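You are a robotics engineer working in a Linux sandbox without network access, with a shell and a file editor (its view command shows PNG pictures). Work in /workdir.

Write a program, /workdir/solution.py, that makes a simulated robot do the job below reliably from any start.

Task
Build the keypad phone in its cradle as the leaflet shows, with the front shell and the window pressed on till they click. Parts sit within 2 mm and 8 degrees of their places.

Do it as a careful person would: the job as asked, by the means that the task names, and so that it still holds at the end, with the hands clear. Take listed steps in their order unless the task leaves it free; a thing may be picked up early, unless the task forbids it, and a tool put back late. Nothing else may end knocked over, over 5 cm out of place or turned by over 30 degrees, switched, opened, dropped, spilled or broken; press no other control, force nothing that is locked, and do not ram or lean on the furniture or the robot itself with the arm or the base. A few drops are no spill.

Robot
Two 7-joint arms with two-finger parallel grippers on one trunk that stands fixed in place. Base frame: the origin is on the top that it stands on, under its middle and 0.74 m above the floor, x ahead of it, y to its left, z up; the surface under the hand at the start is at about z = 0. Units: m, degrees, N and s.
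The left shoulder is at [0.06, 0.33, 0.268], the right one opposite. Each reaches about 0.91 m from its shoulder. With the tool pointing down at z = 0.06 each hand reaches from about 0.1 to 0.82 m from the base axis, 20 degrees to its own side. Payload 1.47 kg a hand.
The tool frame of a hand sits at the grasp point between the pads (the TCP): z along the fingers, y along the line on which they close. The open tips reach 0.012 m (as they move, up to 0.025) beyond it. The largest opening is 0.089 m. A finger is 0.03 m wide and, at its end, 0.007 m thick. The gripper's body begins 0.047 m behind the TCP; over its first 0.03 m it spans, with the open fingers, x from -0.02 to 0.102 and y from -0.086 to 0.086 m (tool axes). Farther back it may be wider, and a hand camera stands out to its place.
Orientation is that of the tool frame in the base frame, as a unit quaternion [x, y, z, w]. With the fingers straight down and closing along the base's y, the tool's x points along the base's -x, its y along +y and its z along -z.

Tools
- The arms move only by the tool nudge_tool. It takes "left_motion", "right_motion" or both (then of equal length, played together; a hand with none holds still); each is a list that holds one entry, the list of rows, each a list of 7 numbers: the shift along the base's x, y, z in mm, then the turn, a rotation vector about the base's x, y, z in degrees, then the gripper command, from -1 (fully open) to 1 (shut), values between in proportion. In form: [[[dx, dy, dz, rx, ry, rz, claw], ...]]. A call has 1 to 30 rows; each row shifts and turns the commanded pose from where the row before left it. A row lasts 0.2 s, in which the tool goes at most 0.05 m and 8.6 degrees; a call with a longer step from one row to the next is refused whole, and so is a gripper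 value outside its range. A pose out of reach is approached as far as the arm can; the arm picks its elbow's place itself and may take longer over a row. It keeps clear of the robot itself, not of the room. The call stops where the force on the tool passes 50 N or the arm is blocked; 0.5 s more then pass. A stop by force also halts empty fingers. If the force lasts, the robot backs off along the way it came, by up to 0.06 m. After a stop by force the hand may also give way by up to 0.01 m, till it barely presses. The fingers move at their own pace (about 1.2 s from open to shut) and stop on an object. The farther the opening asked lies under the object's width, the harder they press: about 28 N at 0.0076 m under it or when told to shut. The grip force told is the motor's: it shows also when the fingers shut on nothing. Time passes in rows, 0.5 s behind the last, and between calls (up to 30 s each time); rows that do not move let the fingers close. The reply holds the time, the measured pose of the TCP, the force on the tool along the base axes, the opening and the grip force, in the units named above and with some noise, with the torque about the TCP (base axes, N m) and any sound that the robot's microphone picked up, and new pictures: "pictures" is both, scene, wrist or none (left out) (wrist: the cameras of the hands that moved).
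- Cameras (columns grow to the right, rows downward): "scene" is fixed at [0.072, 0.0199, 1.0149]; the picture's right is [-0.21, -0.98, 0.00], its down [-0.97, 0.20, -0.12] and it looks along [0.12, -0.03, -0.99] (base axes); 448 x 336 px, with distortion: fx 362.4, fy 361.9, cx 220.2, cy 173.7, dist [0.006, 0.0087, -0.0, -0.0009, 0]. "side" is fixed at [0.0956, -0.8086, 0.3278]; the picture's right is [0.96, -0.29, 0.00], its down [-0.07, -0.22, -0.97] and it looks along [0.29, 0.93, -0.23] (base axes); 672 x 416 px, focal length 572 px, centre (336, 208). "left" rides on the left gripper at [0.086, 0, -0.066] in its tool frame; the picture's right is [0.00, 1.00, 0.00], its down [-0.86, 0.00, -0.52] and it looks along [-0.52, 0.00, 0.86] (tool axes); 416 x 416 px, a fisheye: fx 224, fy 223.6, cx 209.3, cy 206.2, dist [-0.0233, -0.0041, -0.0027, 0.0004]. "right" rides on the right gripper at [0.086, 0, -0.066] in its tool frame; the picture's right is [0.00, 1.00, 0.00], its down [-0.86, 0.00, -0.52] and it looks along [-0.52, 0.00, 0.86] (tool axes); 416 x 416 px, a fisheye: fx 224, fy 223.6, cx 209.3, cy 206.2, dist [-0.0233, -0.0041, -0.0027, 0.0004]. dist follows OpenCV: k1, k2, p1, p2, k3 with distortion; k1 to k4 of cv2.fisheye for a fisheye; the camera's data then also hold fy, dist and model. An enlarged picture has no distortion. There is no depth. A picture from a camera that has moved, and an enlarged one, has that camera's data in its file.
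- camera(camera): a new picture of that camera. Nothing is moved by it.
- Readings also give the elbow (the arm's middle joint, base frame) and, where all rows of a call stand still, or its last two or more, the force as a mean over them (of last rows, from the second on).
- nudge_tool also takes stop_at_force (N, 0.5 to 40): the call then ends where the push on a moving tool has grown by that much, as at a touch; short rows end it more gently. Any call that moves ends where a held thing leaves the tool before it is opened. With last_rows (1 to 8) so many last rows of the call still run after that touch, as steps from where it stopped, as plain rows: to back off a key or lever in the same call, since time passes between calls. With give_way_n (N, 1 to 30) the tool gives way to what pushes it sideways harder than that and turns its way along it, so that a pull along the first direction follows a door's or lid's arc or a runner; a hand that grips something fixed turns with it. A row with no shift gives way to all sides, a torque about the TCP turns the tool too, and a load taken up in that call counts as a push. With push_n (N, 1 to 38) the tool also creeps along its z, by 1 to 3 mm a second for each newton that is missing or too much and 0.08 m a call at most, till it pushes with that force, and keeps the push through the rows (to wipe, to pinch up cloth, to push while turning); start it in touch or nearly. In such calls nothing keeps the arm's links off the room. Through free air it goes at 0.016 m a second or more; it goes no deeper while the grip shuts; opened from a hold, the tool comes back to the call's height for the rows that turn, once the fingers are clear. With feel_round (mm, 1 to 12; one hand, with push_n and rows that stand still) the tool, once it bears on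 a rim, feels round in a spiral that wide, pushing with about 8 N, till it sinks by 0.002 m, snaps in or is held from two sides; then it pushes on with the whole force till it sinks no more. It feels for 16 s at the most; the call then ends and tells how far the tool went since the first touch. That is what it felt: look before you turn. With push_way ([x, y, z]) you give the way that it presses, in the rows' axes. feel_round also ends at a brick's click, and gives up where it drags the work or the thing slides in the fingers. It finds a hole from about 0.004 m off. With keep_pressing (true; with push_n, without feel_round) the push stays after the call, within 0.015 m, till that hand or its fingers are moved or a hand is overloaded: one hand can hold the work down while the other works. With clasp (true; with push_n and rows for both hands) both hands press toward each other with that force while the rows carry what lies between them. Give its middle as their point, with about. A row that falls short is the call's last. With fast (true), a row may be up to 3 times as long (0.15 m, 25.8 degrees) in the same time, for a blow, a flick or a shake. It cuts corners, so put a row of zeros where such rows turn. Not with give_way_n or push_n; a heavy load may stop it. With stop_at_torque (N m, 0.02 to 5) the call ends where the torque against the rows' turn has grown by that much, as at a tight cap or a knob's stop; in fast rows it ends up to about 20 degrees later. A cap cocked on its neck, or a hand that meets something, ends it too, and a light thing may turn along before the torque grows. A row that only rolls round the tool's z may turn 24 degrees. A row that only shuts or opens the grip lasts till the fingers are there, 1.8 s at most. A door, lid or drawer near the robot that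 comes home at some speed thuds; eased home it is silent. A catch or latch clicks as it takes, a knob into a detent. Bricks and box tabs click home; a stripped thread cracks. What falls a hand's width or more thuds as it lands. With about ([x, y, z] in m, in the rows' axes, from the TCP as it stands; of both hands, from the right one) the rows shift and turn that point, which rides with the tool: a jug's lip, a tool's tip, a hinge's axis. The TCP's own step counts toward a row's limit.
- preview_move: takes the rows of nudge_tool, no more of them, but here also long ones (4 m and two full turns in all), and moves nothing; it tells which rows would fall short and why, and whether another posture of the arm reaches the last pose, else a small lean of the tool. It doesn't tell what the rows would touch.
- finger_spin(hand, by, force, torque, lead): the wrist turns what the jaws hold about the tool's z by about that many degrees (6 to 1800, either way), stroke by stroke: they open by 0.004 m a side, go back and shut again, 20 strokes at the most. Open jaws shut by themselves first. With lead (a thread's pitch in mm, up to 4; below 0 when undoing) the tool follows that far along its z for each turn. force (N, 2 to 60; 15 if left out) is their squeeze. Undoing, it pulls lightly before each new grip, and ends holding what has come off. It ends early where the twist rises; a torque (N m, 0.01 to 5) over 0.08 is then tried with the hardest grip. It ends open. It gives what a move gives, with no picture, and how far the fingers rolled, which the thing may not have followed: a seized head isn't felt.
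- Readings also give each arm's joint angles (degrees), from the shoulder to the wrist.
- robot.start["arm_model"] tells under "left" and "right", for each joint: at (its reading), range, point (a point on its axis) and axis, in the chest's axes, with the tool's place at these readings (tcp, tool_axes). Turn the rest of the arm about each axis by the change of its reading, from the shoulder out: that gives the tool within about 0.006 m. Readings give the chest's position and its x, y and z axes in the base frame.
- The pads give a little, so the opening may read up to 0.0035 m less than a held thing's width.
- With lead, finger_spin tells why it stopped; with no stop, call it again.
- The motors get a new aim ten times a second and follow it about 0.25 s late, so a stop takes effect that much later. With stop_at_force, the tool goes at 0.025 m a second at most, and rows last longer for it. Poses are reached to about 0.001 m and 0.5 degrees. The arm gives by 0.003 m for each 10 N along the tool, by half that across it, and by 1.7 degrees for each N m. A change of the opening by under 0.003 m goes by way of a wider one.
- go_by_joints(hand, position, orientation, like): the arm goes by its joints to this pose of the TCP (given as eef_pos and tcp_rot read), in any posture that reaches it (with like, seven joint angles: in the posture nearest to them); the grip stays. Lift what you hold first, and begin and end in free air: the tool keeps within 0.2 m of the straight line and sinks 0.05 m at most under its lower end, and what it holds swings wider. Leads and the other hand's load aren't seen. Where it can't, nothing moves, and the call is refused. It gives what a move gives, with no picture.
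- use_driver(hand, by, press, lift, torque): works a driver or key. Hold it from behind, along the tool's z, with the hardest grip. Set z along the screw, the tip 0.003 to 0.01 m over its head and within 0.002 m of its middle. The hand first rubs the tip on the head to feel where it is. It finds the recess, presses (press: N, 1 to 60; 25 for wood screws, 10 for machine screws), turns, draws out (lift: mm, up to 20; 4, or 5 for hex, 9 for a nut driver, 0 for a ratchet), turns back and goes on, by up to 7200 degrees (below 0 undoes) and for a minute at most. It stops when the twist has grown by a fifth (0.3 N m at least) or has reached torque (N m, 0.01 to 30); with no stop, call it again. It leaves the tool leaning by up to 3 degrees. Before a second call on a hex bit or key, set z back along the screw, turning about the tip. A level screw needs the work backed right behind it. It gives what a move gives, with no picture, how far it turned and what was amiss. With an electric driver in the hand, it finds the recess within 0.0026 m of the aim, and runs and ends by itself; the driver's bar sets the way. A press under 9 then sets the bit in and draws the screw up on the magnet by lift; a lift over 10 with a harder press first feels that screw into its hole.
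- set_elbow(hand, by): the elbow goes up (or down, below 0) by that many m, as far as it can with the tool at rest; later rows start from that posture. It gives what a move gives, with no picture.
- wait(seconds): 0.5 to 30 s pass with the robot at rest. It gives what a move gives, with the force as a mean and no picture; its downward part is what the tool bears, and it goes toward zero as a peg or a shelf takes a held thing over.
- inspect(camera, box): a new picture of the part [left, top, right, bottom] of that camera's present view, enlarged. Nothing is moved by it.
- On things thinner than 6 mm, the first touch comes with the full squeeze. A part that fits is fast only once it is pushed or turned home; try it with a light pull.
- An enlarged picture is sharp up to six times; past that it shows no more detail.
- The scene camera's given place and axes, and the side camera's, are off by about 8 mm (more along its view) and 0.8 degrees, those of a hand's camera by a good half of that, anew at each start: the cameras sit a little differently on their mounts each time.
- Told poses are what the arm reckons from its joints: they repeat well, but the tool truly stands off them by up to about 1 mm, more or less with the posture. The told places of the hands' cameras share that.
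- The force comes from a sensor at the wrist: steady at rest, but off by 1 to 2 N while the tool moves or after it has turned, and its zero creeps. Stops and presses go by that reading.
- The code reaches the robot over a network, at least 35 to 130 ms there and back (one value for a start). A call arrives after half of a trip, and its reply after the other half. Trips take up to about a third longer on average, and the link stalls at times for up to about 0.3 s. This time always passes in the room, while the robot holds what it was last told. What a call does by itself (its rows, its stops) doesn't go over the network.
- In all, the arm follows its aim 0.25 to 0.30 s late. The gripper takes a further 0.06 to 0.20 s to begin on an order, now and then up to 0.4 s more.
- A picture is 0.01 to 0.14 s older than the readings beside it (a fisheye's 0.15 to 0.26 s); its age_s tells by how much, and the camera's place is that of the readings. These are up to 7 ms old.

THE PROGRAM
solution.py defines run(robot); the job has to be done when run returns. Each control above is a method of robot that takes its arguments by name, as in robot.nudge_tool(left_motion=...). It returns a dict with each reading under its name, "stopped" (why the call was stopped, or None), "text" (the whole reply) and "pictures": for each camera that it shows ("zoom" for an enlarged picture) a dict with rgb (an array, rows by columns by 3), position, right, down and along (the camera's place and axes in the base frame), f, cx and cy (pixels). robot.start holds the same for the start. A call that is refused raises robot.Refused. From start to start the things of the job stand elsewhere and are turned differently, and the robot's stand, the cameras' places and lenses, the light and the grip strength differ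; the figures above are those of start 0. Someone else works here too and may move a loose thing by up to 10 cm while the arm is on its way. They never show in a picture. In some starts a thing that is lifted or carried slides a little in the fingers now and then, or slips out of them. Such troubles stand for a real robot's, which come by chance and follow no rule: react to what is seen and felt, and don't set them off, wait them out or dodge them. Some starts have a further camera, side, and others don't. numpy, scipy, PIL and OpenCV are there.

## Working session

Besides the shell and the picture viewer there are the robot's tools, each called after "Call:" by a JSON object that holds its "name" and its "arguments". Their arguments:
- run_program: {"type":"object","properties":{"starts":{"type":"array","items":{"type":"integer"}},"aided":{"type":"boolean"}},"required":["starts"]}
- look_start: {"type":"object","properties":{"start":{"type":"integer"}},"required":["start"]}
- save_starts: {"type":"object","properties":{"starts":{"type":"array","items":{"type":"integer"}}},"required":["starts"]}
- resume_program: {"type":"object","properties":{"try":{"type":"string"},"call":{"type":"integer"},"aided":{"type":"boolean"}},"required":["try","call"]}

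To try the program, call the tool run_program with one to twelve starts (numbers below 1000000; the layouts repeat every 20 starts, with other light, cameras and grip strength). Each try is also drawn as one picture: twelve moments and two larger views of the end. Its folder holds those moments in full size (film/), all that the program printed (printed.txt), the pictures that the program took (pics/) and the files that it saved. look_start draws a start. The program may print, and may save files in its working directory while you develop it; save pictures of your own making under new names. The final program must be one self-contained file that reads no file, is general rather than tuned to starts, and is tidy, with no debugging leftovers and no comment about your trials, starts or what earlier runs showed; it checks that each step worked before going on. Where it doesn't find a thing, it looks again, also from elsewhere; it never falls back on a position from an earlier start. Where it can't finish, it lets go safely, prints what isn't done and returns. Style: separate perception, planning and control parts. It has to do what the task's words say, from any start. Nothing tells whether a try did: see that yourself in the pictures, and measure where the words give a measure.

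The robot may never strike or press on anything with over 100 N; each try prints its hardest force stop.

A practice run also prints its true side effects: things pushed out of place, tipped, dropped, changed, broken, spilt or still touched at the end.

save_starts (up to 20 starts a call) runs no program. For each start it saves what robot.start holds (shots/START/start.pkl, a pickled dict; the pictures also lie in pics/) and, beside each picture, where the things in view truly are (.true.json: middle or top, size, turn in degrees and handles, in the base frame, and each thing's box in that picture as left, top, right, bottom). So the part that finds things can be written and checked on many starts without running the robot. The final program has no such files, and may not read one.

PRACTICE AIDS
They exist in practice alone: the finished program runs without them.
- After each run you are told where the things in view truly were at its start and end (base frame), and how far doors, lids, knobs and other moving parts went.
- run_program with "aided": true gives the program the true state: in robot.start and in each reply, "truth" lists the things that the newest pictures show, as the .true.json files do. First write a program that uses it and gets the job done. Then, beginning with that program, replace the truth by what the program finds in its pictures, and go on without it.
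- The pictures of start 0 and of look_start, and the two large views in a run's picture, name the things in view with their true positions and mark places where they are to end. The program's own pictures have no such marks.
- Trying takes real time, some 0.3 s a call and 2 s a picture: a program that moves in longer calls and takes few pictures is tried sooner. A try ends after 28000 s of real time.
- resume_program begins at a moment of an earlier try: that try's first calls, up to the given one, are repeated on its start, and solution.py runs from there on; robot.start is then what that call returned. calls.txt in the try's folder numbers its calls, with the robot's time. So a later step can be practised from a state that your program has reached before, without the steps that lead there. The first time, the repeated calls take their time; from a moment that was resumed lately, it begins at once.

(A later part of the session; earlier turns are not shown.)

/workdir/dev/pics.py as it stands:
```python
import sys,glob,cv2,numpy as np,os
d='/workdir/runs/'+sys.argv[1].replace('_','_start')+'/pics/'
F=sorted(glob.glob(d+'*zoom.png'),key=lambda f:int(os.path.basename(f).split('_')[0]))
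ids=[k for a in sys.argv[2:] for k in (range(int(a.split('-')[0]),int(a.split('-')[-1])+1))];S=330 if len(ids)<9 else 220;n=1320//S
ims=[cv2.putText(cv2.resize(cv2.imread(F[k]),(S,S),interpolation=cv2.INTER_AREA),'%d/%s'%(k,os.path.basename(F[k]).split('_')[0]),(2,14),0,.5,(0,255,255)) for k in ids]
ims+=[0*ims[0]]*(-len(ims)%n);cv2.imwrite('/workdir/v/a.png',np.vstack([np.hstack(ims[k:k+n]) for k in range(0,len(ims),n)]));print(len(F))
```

```bash
cd /workdir && python3 dev/pics.py 032_157 64-66 343-369; cat src/35_search*; grep -n "def rolling_grasps" -A32 src/55_grasps*; grep -n "def toppled" -B2 -A22 src/2*
```

```text
423
# --------------------------------------------------------------------------------------
# Perception: finding things by their colours, and measuring where they are
# --------------------------------------------------------------------------------------

CLOSE_VIEW_BIAS = 0.45          # how much too far off a small part looks between the fingers


def on_plane(view, plane, points):
    """What the picture shows at a grid of places on a plane, and where it shows anything."""
    pixels = view.project(apply(plane, np.dstack([points, np.zeros(points.shape[:2])])))
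    return view.colours(pixels), view.contains(pixels)


@functools.cache
def templates(model, step):
    """(yaw, pattern, mask) for each way in which the model may be turned."""
    outline = model.shapes[0]
    places = grid((0, 0), np.hypot(*outline.size) / 2, step)
    result = []
    for yaw in np.arange(0, model.symmetry, 12 if model.is_small else 6):
        points = places @ turn(Z, yaw)[:2, :2]
        mask = outline.distance(points) < 0
        colours = model.features(model.paint(points, 2 * step))
        result.append((yaw, np.float32((colours - colours[mask].mean()) * mask[..., None]), np.float32(mask)))
    return result


def search(view, model, centre, half, count=1, lean=0 * Z):
    """The poses within `half` of the centre that look most like the model, as (likeness, pose).

    They are level, or all lean by the rotation vector given.
    """
    step = max(0.45 if half < 30 else 0.75, model.radius / 24)
    patterns = templates(model, step)
    border = len(patterns[0][2]) // 2
    plane, points = pose(centre + model.top, lean), grid((0, 0), half + border * step, step)
    image, seen = on_plane(view, plane, points)
    image = np.float32(model.features(image))
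    image[~seen] = image.mean()
    total, squares = image.sum(axis=2), np.square(image).sum(axis=2)
    scores = []
    for _, pattern, mask in patterns:
        variance = (cv2.matchTemplate(squares, mask, cv2.TM_CCORR)
                    - cv2.matchTemplate(total, mask, cv2.TM_CCORR) ** 2 / (3 * mask.sum()))
        contrast = np.linalg.norm(pattern)
        scores.append(cv2.matchTemplate(image, pattern / contrast, cv2.TM_CCORR)
                      / np.sqrt(np.maximum(variance, (0.55 * contrast) ** 2)))
    turns, points = np.argmax(scores, axis=0), points[border:-border, border:-border]
    return [(score, plane @ flat(*points[peak], -model.size[2], patterns[turns[peak]][0]))
            for score, peak in peaks_of(np.max(scores, axis=0), points, 3 if half < 30 else model.radius, count)]


def peaks_of(scores, points, apart, count):
    """The highest peaks of scores on a grid of points, some way apart from each other, with their indices."""
    scores = np.where(scores < cv2.dilate(scores, np.ones((5, 5))), -1, scores)
    for _ in range(count):
        peak = np.unravel_index(np.argmax(scores), scores.shape)
        yield scores[peak], peak
        scores = np.where(np.linalg.norm(points - points[peak], axis=2) < apart, -1, scores)


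def sightings(view, model):
    """Poses at which the view may show the model, as (score from 0 to 1, pose)."""
    found = []
    for score, rough in search(view, model, view.target, view.radius - 5, 4):
        if score > 0.3:
            T, support = best_fit([view], model, [rough], (20, 20, 4, 0, 0, 20), 1 + model.radius / 15)
            level = rough if model.is_small else flat(*T[:2, 3], np.clip(T[2, 3], 0, 12), yaw_of(T))
            found.append(((score + support) / 2, level))
    return found


def specks(view):
    """Places where anything small stands out from plain ground, scored like doubtful sightings."""
    points = grid(view.target, view.radius + 10, 1.0)
    image, seen = on_plane(view, pose(Z * view.target[2]), points)
    image = cv2.GaussianBlur(image, (0, 0), 1.5)
    steps = [np.round(16 * turn(Z, yaw)[0, :2]).astype(int) for yaw in range(0, 360, 30)]
    differences = np.sort([np.linalg.norm(image - np.roll(image, step, (0, 1)), axis=2) for step in steps], axis=0)
    contrast = cv2.blur(differences[1], (3, 3)) * cv2.erode(np.uint8(seen), np.ones((33, 33)), borderValue=0)
    return [(0.52 + score / 1000, flat(*points[peak], view.target[2]))
            for score, peak in peaks_of(contrast, points, 16, 8) if score > 20]


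def two_toned(view):
    """The view with all that has the table's hue made plain, and all else made cream."""
    hue = view.rgb / (view.rgb.sum(axis=2, keepdims=True) + 1)
    warmth = hue @ YELLOW
    table = np.median(hue[warmth <= np.percentile(warmth, 40)], axis=0)
    result = copy.copy(view)
    result.rgb = np.float32(np.where(np.linalg.norm(hue - table, axis=2, keepdims=True) < 0.018, TABLE, CREAM))
    return result


def likeness(view, model, T):
    """How well, from -1 to 1, the picture's colours agree with those of the model at the pose T."""
    pixels = view.project(apply(T, model.spots))
    seen = view.contains(pixels)
    if seen.mean() < 0.3:
        return 0.0
    return np.corrcoef(view.colours(pixels[None])[0, seen].ravel(), model.tints[seen].ravel())[0, 1]


def shows_print(view, model, T):
    """Whether the picture shows the print on the part's top, however dimly, where the pose T puts it."""
    inner = model.shapes[0].distance(model.spots) < -0.7
    seen, print_ = view.colours(view.project(apply(T, model.spots[inner]))[None])[0], model.tints[inner]
    print_ = print_ - print_.mean(axis=0)
    return np.sum(seen * print_) > 0.17 * np.sum(print_ ** 2)


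def at_height(view, model, T, height):
    """The pose at the given height that looks like the pose T in the view."""
    ray = view.camera[:3, 3] - apply(T, model.top)
    return moved(T, ray / ray[2] * (height - T[2, 3]))


def levelled(model, T):
    """The level pose with the middle of the thing's top where it is at T."""
    return flat(*(apply(T, model.top) - model.top), yaw_of(T))


def glimpses(view, model, near):
    """How a part may lie face up near a place, to judge by one close view, as (likeness, part, pose)."""
    found = search(view, model, near, 14 + model.radius / 5, 3)
    if found[0][0] < 0.8 and model.is_small:
        for tilt, yaw in itertools.product((25, 45), range(0, 360, 30)):
            lean = tilt * turn(Z, yaw)[0, :3]
            if angle_between(pose(rotvec=lean)[:3, 2], view.camera[:3, 3] - near) < 65:
                found += [(score - tilt / 900, T) for score, T in search(view, model, near, 18, lean=lean)]
    found.sort(key=score_of, reverse=True)
    least = max(found[0][0] - 0.2, 0.42 if model.is_small else 0.22)
    return [(score, model, T) for score, T in found[:8] if score > least]


def measure(views, model, roughs):
    """The pose of a thing that looks like one of the rough poses in the first view, and its edge support."""
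    def guess(rough, height, yaw, lean=0 * Z):
        return at_height(views[0], model, rough, height) @ turn(Z, yaw) @ pose(model.top, lean) @ pose(-model.top)

    def looks(T):
        return np.mean([likeness(view, model, T) for view in views])

    def refined(guesses, spread):
        T, _ = best_fit(views, model, guesses, spread, 1.2 + model.radius / 25)
        return best_fit(views, model, [T], FREE, 1.2)

    yaws, uprights = range(0, model.symmetry, 180), [levelled(model, rough) for rough in roughs[:3]]
    level = refined([guess(*how) for how in itertools.product(uprights, range(0, 33, 3), yaws)], LEVEL)
    if level[1] > 0.85:
        return level
    leans = [axis * tilt for axis in (X, Y, -X, -Y) for tilt in (7, 15, 30, 45)]
    kinds = [*itertools.product(uprights, yaws, leans), *((rough, 0) for rough in roughs)]
    guesses = [max((guess(rough, height, *turns) for height in range(32)), key=looks) for rough, *turns in kinds]
    leaning = refined(sorted(guesses, key=looks)[-10:], FREE)
    return leaning if leaning[1] > level[1] + 0.05 else level


def recognise(views, glimpsed):
    """The part and its pose, if the views bear out a glimpse of it face up; else None."""
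    score, model, _ = glimpsed[0]
    T, support = measure(views, model, [rough for *_, rough in glimpsed])
    is_face_up = not model.is_small or tilt_of(T) < 60 and shows_print(views[0], model, T)
    if is_face_up and T[2, 3] > -5 and support > (0.6 if len(views) > 1 else min(0.7, 1.35 - score)):
        return model, T
    return recognise(views[:1], glimpsed) if len(views) > 1 and score > 0.75 else None


def is_absent(view, model, T):
    """Whether the picture shows the place T, but neither the colours nor the edges of the part there."""
    score, rough = search(view, model, T[:3, 3], 2.5)[0]
    support = best_fit([view], model, [T, rough], (1, 1, 0, 0, 0, 3), 1.2)[1]
    return max(score, support) < 0.6 and view.contains(view.project(apply(T, model.spots))).mean() > 0.8


def in_fingers(view, model, tool, held):
    """The pose of a part that was taken at the pose `held` in the tool's frame, and may have slid since."""
    guesses = [tool @ moved(held, slide * X) for slide in (0, -2.5, 2.5, -5, 5)]
    seen, support = best_fit([view], model, guesses, (3, 3, 0, 0.2, 0.2, 3))
    if support > 0.62 or likeness(view, model, seen) > likeness(view, model, guesses[0]):
        return moved(seen, model.is_small * CLOSE_VIEW_BIAS * tool[:3, 0])
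    return guesses[0]


def clearest(views, box, T, half, step):
    """The pose, shifted from T by up to `half`, at which the views show most of the box's edges, and that share."""
    shifts = np.pad(grid((0, 0), half, step).reshape(-1, 2), ((0, 0), (0, 1)))
    shares = np.zeros(len(shifts))
    for view in views:
        points, normals = (values[::2] for values in outline_in(view, box, T))
        pixels, across = view.project(apply(T, points) + shifts[:, None]), normals * 0.3 / view.pixel_size(T[:3, 3])
        contrast = np.sum(np.square(view.colours(pixels + across) - view.colours(pixels - across)), axis=2)
        shares += np.mean(contrast / (contrast + 100) * view.contains(pixels), axis=1) / len(views)
    return shares.max(), box, moved(T, shifts[np.argmax(shares)])


def top_colours(view, box, T):
    """How many degrees the top of a box at the pose T is off the box's hue, allowing for glare, and how uneven."""
    inner = box.shapes[0].distance(box.spots) < -0.9
    seen = view.colours(view.project(apply(T, box.spots[inner]))[None])[0]
    glare = max(seen.mean(axis=0).max() - 190, 0) / 6
    return angle_between(seen.mean(axis=0), box.tints[0]) - glare, seen.std(axis=0).max()


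def glimpses_toppled(view, model, near):
    """How a part may lie toppled near a place, to judge by one close view, as (likeness, box, pose)."""
    found = []
    for box in toppled(model):
        ways = [clearest([view], box, flat(*near, yaw), 16, 0.6) for yaw in range(0, 180, 6)]
        ways = [way for way in ways if way[0] > 0.58 and top_colours(view, *way[1:])[0] < 8]
        found += sorted(ways, key=score_of)[-5:]
    return sorted(found, key=score_of, reverse=True)


def recognise_toppled(views, glimpsed):
    """The box and its pose, if two views bear out a glimpse of it; else None."""
    _, box, T = max((clearest(views, box, at_height(views[0], box, rough, height), 1, 0.5)
                     for _, box, rough in glimpsed for height in range(30)), key=score_of)
    for spread in (LEVEL, FREE):
        T = fit(views, box, T, spread, 0.5)
        if len(views) > 1 and clearest(views, box, T, 0, 1)[0] > 0.76:
            off_hue, unevenness = zip(*(top_colours(view, box, T) for view in views))
            return (box, T) if max(off_hue) < 7 and min(unevenness) < 12 else None
    return None


def leaflet_in(view, shell):
    """The pose of the middle of the leaflet's lower edge, with x up its slope and z out of its face."""
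    width = LEAFLET_SIZE[1]
    edge = np.array([(0, y, 0) for y in np.linspace(-0.48, 0.48, 24) * width]
                    + [(x, side * width / 2, 0) for side in (-1, 1) for x in np.linspace(10, 130, 8)])
    inward = np.repeat([X, Y, -Y], (24, 8, 8), axis=0)
    paper = unit(np.subtract(CREAM, TABLE)) + 2 * YELLOW
    feet = grid(shell[:2, 3] + (240, 0), 260, 4).reshape(-1, 2)
    feet = np.c_[feet, np.zeros(len(feet))][np.abs(feet[:, 0] - shell[0, 3] - 240) < 130]
    found = []
    for yaw in np.arange(-15, 15.1, 1.5):
        slope = turn(Z, yaw) @ turn(Y, -LEAFLET_SLOPE)
        inside, outside = (view.project(feet[:, None] + apply(slope, edge + by * inward)) for by in (3, -4))
        contrast = np.clip((view.colours(inside) - view.colours(outside)) @ paper, 0, 70)
        scores = np.mean(contrast * view.contains(inside) * view.contains(outside), axis=1)
        found.append((scores.max(), moved(slope, feet[np.argmax(scores)])))
    return max(found, key=score_of)


def fit_shell(view, near):
    """The back shell's pose in one view of it, turned like the pose `near`."""
    T = flat(*search(view, BACK_SHELL, near[:3, 3], 25)[0][1][:3, 3], yaw_of(near))
    return fit([view], BACK_SHELL, fit([view], SHELL_OUTLINE, T, LEVEL, 5), LEVEL, 0.6)


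def calibrate(views, tools, mount, shell):
    """The camera's true place on the tool and the back shell's pose, if views of it all round agree; else None."""
    def varied(x):
        return stepped(mount, x[:6]), stepped(shell, x[6:])

    def aim_cameras(x):
        camera_on_tool, T = varied(x)
        for view, tool in zip(views, tools):
            view.camera = tool @ camera_on_tool
        return T

    def mark_misses(x):
        corners = apply(aim_cameras(x), BACK_SHELL.corners)
        return np.concatenate([view.project(corners) - mark for view, mark in zip(views, marks)]).ravel()

    def edge_misses(x):
        T = aim_cameras(x)
        return np.concatenate([e.misses(T) for e in edges])

    x, spread = np.zeros(12), (10, 10, 0, 1, 1, 1, 20, 20, 20, 0.2, 0.2, 10)
    for _ in range(3):
        T = aim_cameras(x)
        marks = [view.project(apply(fit_shell(view, T), BACK_SHELL.corners)) for view in views]
        for tolerance in (100, 20, 5):
            x = robust_solve(mark_misses, x, spread, 0.02, tolerance)
    for distance in narrowing(0.8):
        T = aim_cameras(x)
        edges = [Edges(view, BACK_SHELL, T, distance) for view in views]
        weights = np.concatenate([e.weights for e in edges])
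        x = robust_solve(edge_misses, x, spread, weights, tolerances(edges, distance))
    support, if_reversed = (edge_support(views, BACK_SHELL, [aim_cameras(x) @ turn(Z, yaw)] * len(views))
                            for yaw in (0, 180))
    return varied(x) if support > max(0.45, 1.3 * if_reversed) else None
121:def rolling_grasps(box, T, others):
122-    """Grasps with a toppled part at the very corner of the fingers, which can then tip it over."""
123-    (thickness, width, height), here = box.size, Relief(T[:3, 3], others, 1.2)
124-    roll, opening = np.clip(np.degrees(np.arctan2(thickness, height)) + 10, 60, 73), width + ROOM_TO_PICK
125-    for yaw in range(0, 360, box.symmetry):
126-        tool = levelled(box, T) @ flat(0, 0, height, yaw + 180) @ FINGERS_DOWN
127-        tool = tool @ pose((FINGER_WIDTH / 2 - 5.5 + thickness / 2, 0, -tip_reach(width)))
128-        bite = min(here.headroom(apply(tool, finger_sweep(width, opening))) - 0.4, height - 0.4, 8)
129-        if tilt_of(T) < 10 and bite > 3.4:
130-            yield Grasp(inverse(T) @ moved(tool, -bite * Z), opening, width, bite, 0, roll=roll)
131-
132-
133-def touching_opening(model):
134-    """How far apart the fingertips are when they lie on the part."""
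135-    return 37 if model is FRONT_SHELL else max(min(model.size[:2]) - 18, 0.6)
136-
137-
138-def touching(model, T, tool):
139-    """The tool's pose straight above or below the one given at which the fingertips lie on the part."""
140-    tips = finger_sweep(*[touching_opening(model)] * 2)
141-    return moved(tool, -Z * Relief(T[:3, 3], {model: T}, 0).headroom(apply(tool, tips)))
142-
143-
144-def pressing_poses(model, T, others):
145-    """Poses of the tool at which its fingertips lie on the part alone, with how far off its middle and off upright.
146-
147-    At its widest lean the hand touches just the part's nearest end.
148-    """
149-    around, tips = Relief(T[:3, 3], others, 1.3), finger_sweep(*[touching_opening(model)] * 2)
150-    places = sorted((np.hypot(x, 3 * y), x, y) for x in range(-12, 13, 2) for y in range(-4, 5, 2))
151-    leaning = itertools.product(range(0, 360, 15), (46, -46, 50, -50)) if model.is_small else ()
152-    for heading, lean in ((0, 0), (180, 0), (90, 0), (270, 0), *leaning):
153-        top = flat(*apply(T, model.top), yaw_of(T) + heading) @ FINGERS_DOWN
src/25_catalogue.py-134-
src/25_catalogue.py-135-@functools.cache
src/25_catalogue.py:136:def toppled(model):
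src/25_catalogue.py-137-    """The plain boxes that a small part looks like upside down or on a side, with the part's pose in each.
src/25_catalogue.py-138-
src/25_catalogue.py-139-    A box is set right by rolling it about its y; on a side, it has the part's top toward its x.
src/25_catalogue.py-140-    """
src/25_catalogue.py-141-    boxes, lengthwise = {}, 90 * (model.size[0] > model.size[1])
src/25_catalogue.py-142-    for roll, yaw in ((180, 0), (90, 0), (90, 90)):
src/25_catalogue.py-143-        if model.is_small and yaw < model.symmetry:
src/25_catalogue.py-144-            T = turn(Y, roll) @ turn(Z, lengthwise + yaw)
src/25_catalogue.py-145-            size = np.abs(apply(T, model.size))
src/25_catalogue.py-146-            radius = model.shapes[0].radius if roll == 180 else 0.7
src/25_catalogue.py-147-            shapes = [Shape((0, 0), size[:2] - 0.2, radius, profile, model.shapes[0].colour, ANY)
src/25_catalogue.py-148-                      for profile in (at(size[2] - 0.1), at(size[2] - 0.1, 0.1))]
src/25_catalogue.py-149-            box = Model(model.name, size, shapes, symmetry=180 if roll == 180 else 360)
src/25_catalogue.py-150-            boxes[box] = moved(T, box.top / 2 - apply(T, model.top / 2))
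src/25_catalogue.py-151-    return boxes
```

View /workdir/v/a.png

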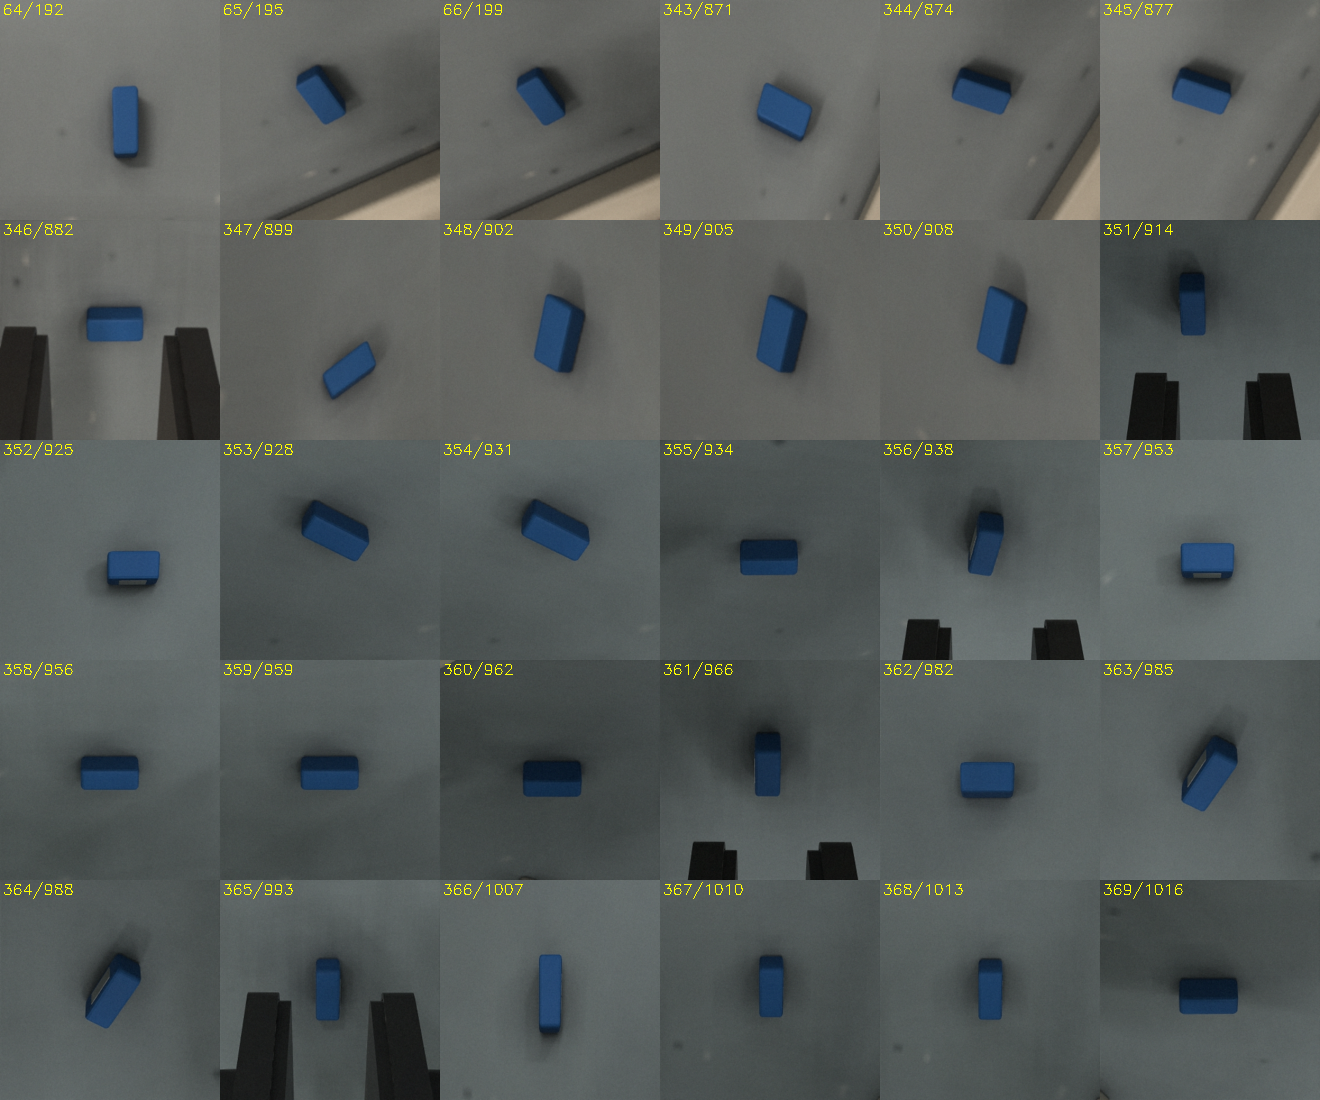

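```bash
cd /workdir && cat dev/t12.py; cat dev/lib.py; cat src/60_hand*; grep -n "def free_places" -A22 src/55*; ls shots | tr '\n' ' '; grep -n -i "stop\|force\|block" runs/032_start155/calls.txt | head -20
```

```text
exec(open('/workdir/dev/lib.py').read())
class R: start=pickle.load(open('/workdir/shots/10/start.pkl','rb'))
b=Builder(R);B=b.bench;B.cradle=flat(293,20,12,-90);B.room.set_borders(B.cradle);B.room.leaflet=true_leaflet(10)
for h in B.hands: h.phone=B.cradle
B.active=B.hands[1];B.built[MAIN_BOARD]=pose((0,0,POSTS))
for m,x,y,yaw in((LOUDSPEAKER,23.3,51.9,126.5),(LOUDSPEAKER,33,73,126.5),(CAMERA,23,52,10),(MOTOR,62,0,40),(EARPIECE,45,-40,10),(ANTENNA,135,362,20),(MOTOR,112,278,57),(BATTERY,40,62,20),(BATTERY,125,270,40)):
    T=flat(x,y,0,yaw);B.lying={m:T};t=time.time()
    h,g=b.plan(m,B.seat(B.active,m));print(m.name,x,y,'plan',g and (h.side,round(g.cost),round(180-tilt_of(g.tool))),round(time.time()-t),end=' ')
    way=way_into_the_open(m,T,B.things(B.active,without=m),B.room);print(way.round(),end=' ')
    for h in B.hands:
        try: G=b.pressing_pose(h,m,T,way);print(h.side,apply(G,24.4*Z).round(),G[:3,2].round(1),end=' ')
        except Refusal: print(h.side,'none',end=' ')
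    print(round(time.time()-t))
import glob,sys,pickle,time
sys.path.insert(0,'/workdir/dev')
for f in sorted(glob.glob('/workdir/src/*.py')): exec(compile(open(f).read(),f,'exec'))
from layouts import layout
np.set_printoptions(suppress=True,linewidth=200,precision=2)
def true_leaflet(s):
    o=layout(s)['leaflet'];return flat(*np.array(o['centre'][:2])*1000,0,o['yaw']+90)@pose((-96.5,0,0))@turn(Y,-55)
def arms_of(st):
    chest=frame(1000*np.array(st['chest position']),st['chest axes'])
    return [Arm(st['arm_model'][k],chest) for k in('left','right')]
def load(run):
    L=pickle.load(open(glob.glob('/workdir/runs/%s'%run.replace('_start','_').replace('_','_start'))[0]+'/views.pkl','rb'));V=[]
    for l in L:
        v=View(l['pic'],l['camera'],l['centre'],l['radius']);v.l=l;v.tool=l['tool']
        for b in hand_outlines(l['opening']): v.hide(apply(l['tool'],b))
        V.append(v)
    return V
def draw(view,items,sc=2,reach=0.6):
    im=(view.rgb*(0.6+0.4*view.visible[...,None])*1.2).clip(0,255).astype(np.uint8)[...,::-1]
    im=cv2.resize(im,None,fx=sc,fy=sc,interpolation=cv2.INTER_CUBIC)
    for model,T in items:
        e=Edges(view,model,T,reach)
        for p,m in zip(view.project(apply(T,e.points)),e.misses(T)):
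            cv2.circle(im,tuple(np.round((p+.5)*sc-.5).astype(int).tolist()),1,(0,255,0) if abs(m)<1 else (0,0,255),-1)
    return im
def show(ims,cols=3,out='a'):
    H=max(i.shape[0] for i in ims);W=max(i.shape[1] for i in ims);m=np.zeros((-(-len(ims)//cols)*H,min(cols,len(ims))*W,3),np.uint8)
    for k,i in enumerate(ims): m[k//cols*H:k//cols*H+i.shape[0],k%cols*W:k%cols*W+i.shape[1]]=i
    cv2.imwrite(f'/workdir/v/{out}.png',m)
NAMES={'back shell':BACK_SHELL,'vibration motor':MOTOR,'camera module':CAMERA,'loudspeaker':LOUDSPEAKER,'antenna block':ANTENNA,'grey battery':BATTERY,'earpiece':EARPIECE,'main board':MAIN_BOARD,'front shell':FRONT_SHELL,'display window':WINDOW,'small display':DISPLAY,'key mat':KEY_MAT}
def truth_of(s): return {NAMES[n]:flat(*np.array(o['centre'][:2])*1000,o['foot_top_z'][0]*1000,o['yaw']) for n,o in layout(s).items() if n in NAMES}
def desc(T): return '%s y%.1f t%.1f'%(T[:3,3],yaw_of(T),tilt_of(T))
import re
BYNAME={m.name:m for m in SEATS}
def pairs(run):
    out=[];last=None
    for l in open(glob.glob('/workdir/runs/%s'%run.replace('_start','_').replace('_','_start'))[0]+'/printed.txt'):
        g=re.match(r' *\[view (\d+)',l)
        if g: last=int(g[1])
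        g=re.match(r'measured ([a-z ]+) (left|right)',l)
        if g: out.append((BYNAME[g[1]],last-1))
    return out
def mkview(l):
    v=View(l['pic'],l['camera'],l['centre'],l['radius']);v.l=l;v.tool=l['tool']
    for b in hand_outlines(l['opening']): v.hide(apply(l['tool'],b))
    return v
def all_cases():
    for k,c in pickle.load(open('/workdir/dev/cases.pkl','rb')).items():
        c['m']=BYNAME[c['model']];c['key']=k;yield c
# --------------------------------------------------------------------------------------
# Control: one hand
# --------------------------------------------------------------------------------------

STILL = np.zeros(6)
LOOK_OPENING = 60               # at which the fingers hide little from the hand's camera


class Trouble(Exception):
    """Something keeps the job from going on."""


class Mishap(Trouble):
    """A step went wrong, and may be tried again."""


class Refusal(Mishap):
    """A move cannot be made, and nothing was touched."""


class Slip(Mishap):
    """A part fell out of the fingers."""


class Hand:
    """Moves one arm, works its fingers and takes pictures with its camera."""

    def __init__(self, robot, side, arm, room):
        self.robot, self.side, self.arm, self.room = robot, side, arm, room
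        self.reply, self.lens = robot.start, robot.start["pictures"][side]
        self.aim, self.asked_opening, self.steady = self.tool, FULL_OPENING, False
        camera = frame(1000 * np.array(self.lens["position"]), [self.lens[k] for k in ("right", "down", "along")])
        self.mount = inverse(self.tool) @ camera
        self.phone = None           # the back shell's pose as this arm reckons it
        self.load = None            # the part between the fingers
        self.clicks = 0             # how many the microphone has picked up
        self.refusals = 0           # how many calls in a row the robot has turned down
        self.trail = []             # the latest stops, as (pose, joint angles)

    @property
    def tool(self):
        return pose(1000 * np.array(self.reply[self.side + "_eef_pos"]),
                    Rotation.from_quat(self.reply[self.side + "_tcp_rot"]).as_rotvec(degrees=True))

    @property
    def joints(self):
        return np.array(self.reply[self.side + "_joint angles"], float)

    @property
    def opening(self):
        return 1000 * self.reply[self.side + "_opening"]

    @property
    def force(self):
        return np.array(self.reply[self.side + "_ft_force"])

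    @property
    def claw(self):
        return float(np.clip(1 - 2 * self.asked_opening / FULL_OPENING, -1, 1))

    def call(self, control, **arguments):
        try:
            reply = getattr(self.robot, control)(**arguments)
        except self.robot.Refused as refusal:
            self.refusals += 1
            raise (Refusal if self.refusals < 8 else Trouble)(f"{control} was refused: {refusal}") from refusal
        self.refusals = 0
        self.clicks += any(sound in str(reply.get("heard")) for sound in ("snap", "click"))
        return reply

    def act(self, control, **arguments):
        """Calls a control that gives readings. Returns why it was cut short, if it was."""
        self.reply, self.steady = self.call(control, **arguments), control == "wait"
        stopped = self.reply["stopped"]
        if stopped:
            self.aim = self.tool
        if self.load and (self.opening < self.asked_opening + 2 or "left the tool" in str(stopped)):
            lost, self.load = self.load, None
            raise Slip(f"the {lost.name} slipped out of the fingers")
        return stopped

    def play(self, steps, **options):
        """Runs rows of shifts and turns. Returns why they were cut short, if they were."""
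        rows = [[*map(float, step), self.claw] for step in steps]
        return self.act("nudge_tool", **{self.side + "_motion": [rows]}, **options)

    def move(self, goal, step=8.0, **options):
        """Goes a short way in a straight line. Returns why it was cut short, if it was."""
        way, self.aim = difference(goal, self.aim), goal
        rows = min(int(max(np.linalg.norm(way[:3]) / step, np.linalg.norm(way[3:]) / 5)) + 1, 30)
        return self.play([way / rows] * rows, **options)

    def feel(self, goal, step=1.0):
        """Goes slowly toward the goal, and tells whether it touched something on the way."""
        before = max(self.force[2], 0)
        return bool(self.move(goal, step, stop_at_force=3) or self.force[2] > before + 3)

    def settle(self, goal, sideways, upward=np.inf):
        """Comes to rest at the goal, within so many mm each way. Tells whether it was stopped by a touch.

        The arm ignores tiny steps, so each correction goes with a little hop.
        """
        touches, hop = [self.feel(goal, step=4)], np.r_[2 * Z, 0, 0, 0]
        for leniency in np.linspace(1, 2.2, 13):
            error = difference(goal, self.tool)
            is_there = np.linalg.norm(error[:2]) < sideways * leniency and abs(error[2]) < upward * leniency
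            if touches[-2:] == [True, True] or is_there and not touches[-1]:
                break
            touches.append(bool(self.play([0.7 * error + hop, -hop], stop_at_force=4)))
        self.aim = self.tool if touches[-1] else goal
        return touches[-1]

    def push(self, force, steps=(STILL,) * 5):
        """Presses down with the fingers, which already touch, and meanwhile takes the steps."""
        self.play([STILL, STILL, STILL, *steps], push_n=force, push_way=[0, 0, -1])
        self.aim = self.tool

    def set_opening(self, opening):
        self.load, self.asked_opening = None, max(opening, 0)
        self.play([STILL] * 3)

    def grip(self, model, width):
        """Closes the fingers on the part, first gently and then firmly."""
        for squeeze in (2.5, 6):
            self.asked_opening = max(width - squeeze, 0)
            self.play([STILL] * 3)
        if self.opening < width - 1.5:
            raise Mishap(f"the fingers did not get hold of the {model.name}")
        self.load = model

    def rise(self):
        """Goes straight up to where the hand can travel."""
        for _ in range(3):
            if self.tool[2, 3] < LOWEST_TRAVEL + 2:
                self.move(moved(self.aim, Z * (LOWEST_TRAVEL + 5 - self.tool[2, 3])))

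    def withdraw(self):
        """Rises, and opens the fingers for the camera to see."""
        self.rise()
        if self.asked_opening != LOOK_OPENING:
            self.set_opening(LOOK_OPENING)

    def posture(self, goal, opening=None):
        return self.room.posture(self.arm, goal, opening or self.opening)

    def can_reach(self, goal, opening):
        """Whether the hand can come straight down to the pose."""
        return all(self.room.posture(self.arm, T, opening) is not None for T in (goal, hovering(goal)))

    def swing(self, goal, joints):
        """Goes to the pose by the arm's joints. Tells whether the robot agreed to that."""
        try:
            stopped = self.act("go_by_joints", hand=self.side, position=(goal[:3, 3] / 1000).tolist(),
                               orientation=Rotation.from_matrix(goal[:3, :3]).as_quat().tolist(), like=joints.tolist())
        except Refusal:
            return False
        if stopped:
            raise Mishap(f"the {self.side} arm was {stopped}")
        self.aim = goal
        return True

    def creep(self, goal, joints):
        """Goes the way of a swing in short stretches, slowly where it leads close by the robot itself."""
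        stretches = 1 + int(np.linalg.norm(difference(goal, self.tool) / (50, 50, 50, 25, 25, 25)))
        way = [(self.arm.placed(between)[2], between) for between in np.linspace(self.joints, joints, stretches + 1)]
        for T, between in [*way[1:-1], (goal, joints)]:
            if not self.swing(T, between):
                row = [*map(float, difference(T, self.aim)), self.claw]
                if "short" in self.call("preview_move", **{self.side + "_motion": [[row]]})["text"]:
                    raise Refusal(f"the {self.side} arm cannot get past the robot itself")
                if self.move(T, stop_at_force=8):
                    raise Mishap(f"something is in the {self.side} arm's way")

    def travel(self, goal):
        """Goes anywhere through free air. A goal that it cannot get to is shunned for a while."""
        self.rise()
        stop = goal
        try:
            stops = self.room.route(self.arm, self.joints, goal, self.opening, self.trail)
            if stops is None:
                raise Refusal(f"the {self.side} arm has no clear way")
            for stop, joints in stops:
                if not self.swing(stop, joints):
                    self.creep(stop, joints)
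                self.trail = [*self.trail[-4:], (stop, joints)]
        except Mishap as mishap:
            if not isinstance(mishap, Slip):
                self.room.shunned.append((self.arm, stop))
            raise

    def view(self, target, radius):
        """An enlarged picture of what lies within the radius of the target."""
        if not self.steady:
            self.act("wait", seconds=0.5)
        camera = self.tool @ self.mount
        circle = [apply(flat(*target, yaw), radius * X) for yaw in range(0, 360, 30)]
        box = fisheye_box(self.lens, apply(inverse(camera), circle))
        view = View(self.call("inspect", camera=self.side, box=box)["pictures"]["zoom"], camera, target, radius)
        for body in hand_outlines(self.opening):
            view.hide(apply(self.tool, body))
        return view
200:def free_places(model, things, room, near):
201-    """Places on the bare table with room all round for the part, the nearest and most open first."""
202-    points = grid(near, 300, 20).reshape(-1, 2)
203-    points = np.c_[points, np.zeros(len(points))]
204-    gaps = [room.distance(points) - 60]
205-    gaps += [solid.distance(apply(inverse(T), points)) for other, T in things.items() for solid in other.solids]
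206-    shortfall = model.radius + 25 - np.min(gaps, axis=0)
207-    costs = np.linalg.norm(points - near, axis=1) + 20 * np.maximum(shortfall, 0) + 4 * np.maximum(70 - gaps[0], 0)
208-    order = np.argsort(costs)
209-    return points[order[shortfall[order] < 18]]
0 1 10 11 12 13 14 15 16 17 18 19 2 3 4 5 6 7 8 9 
```

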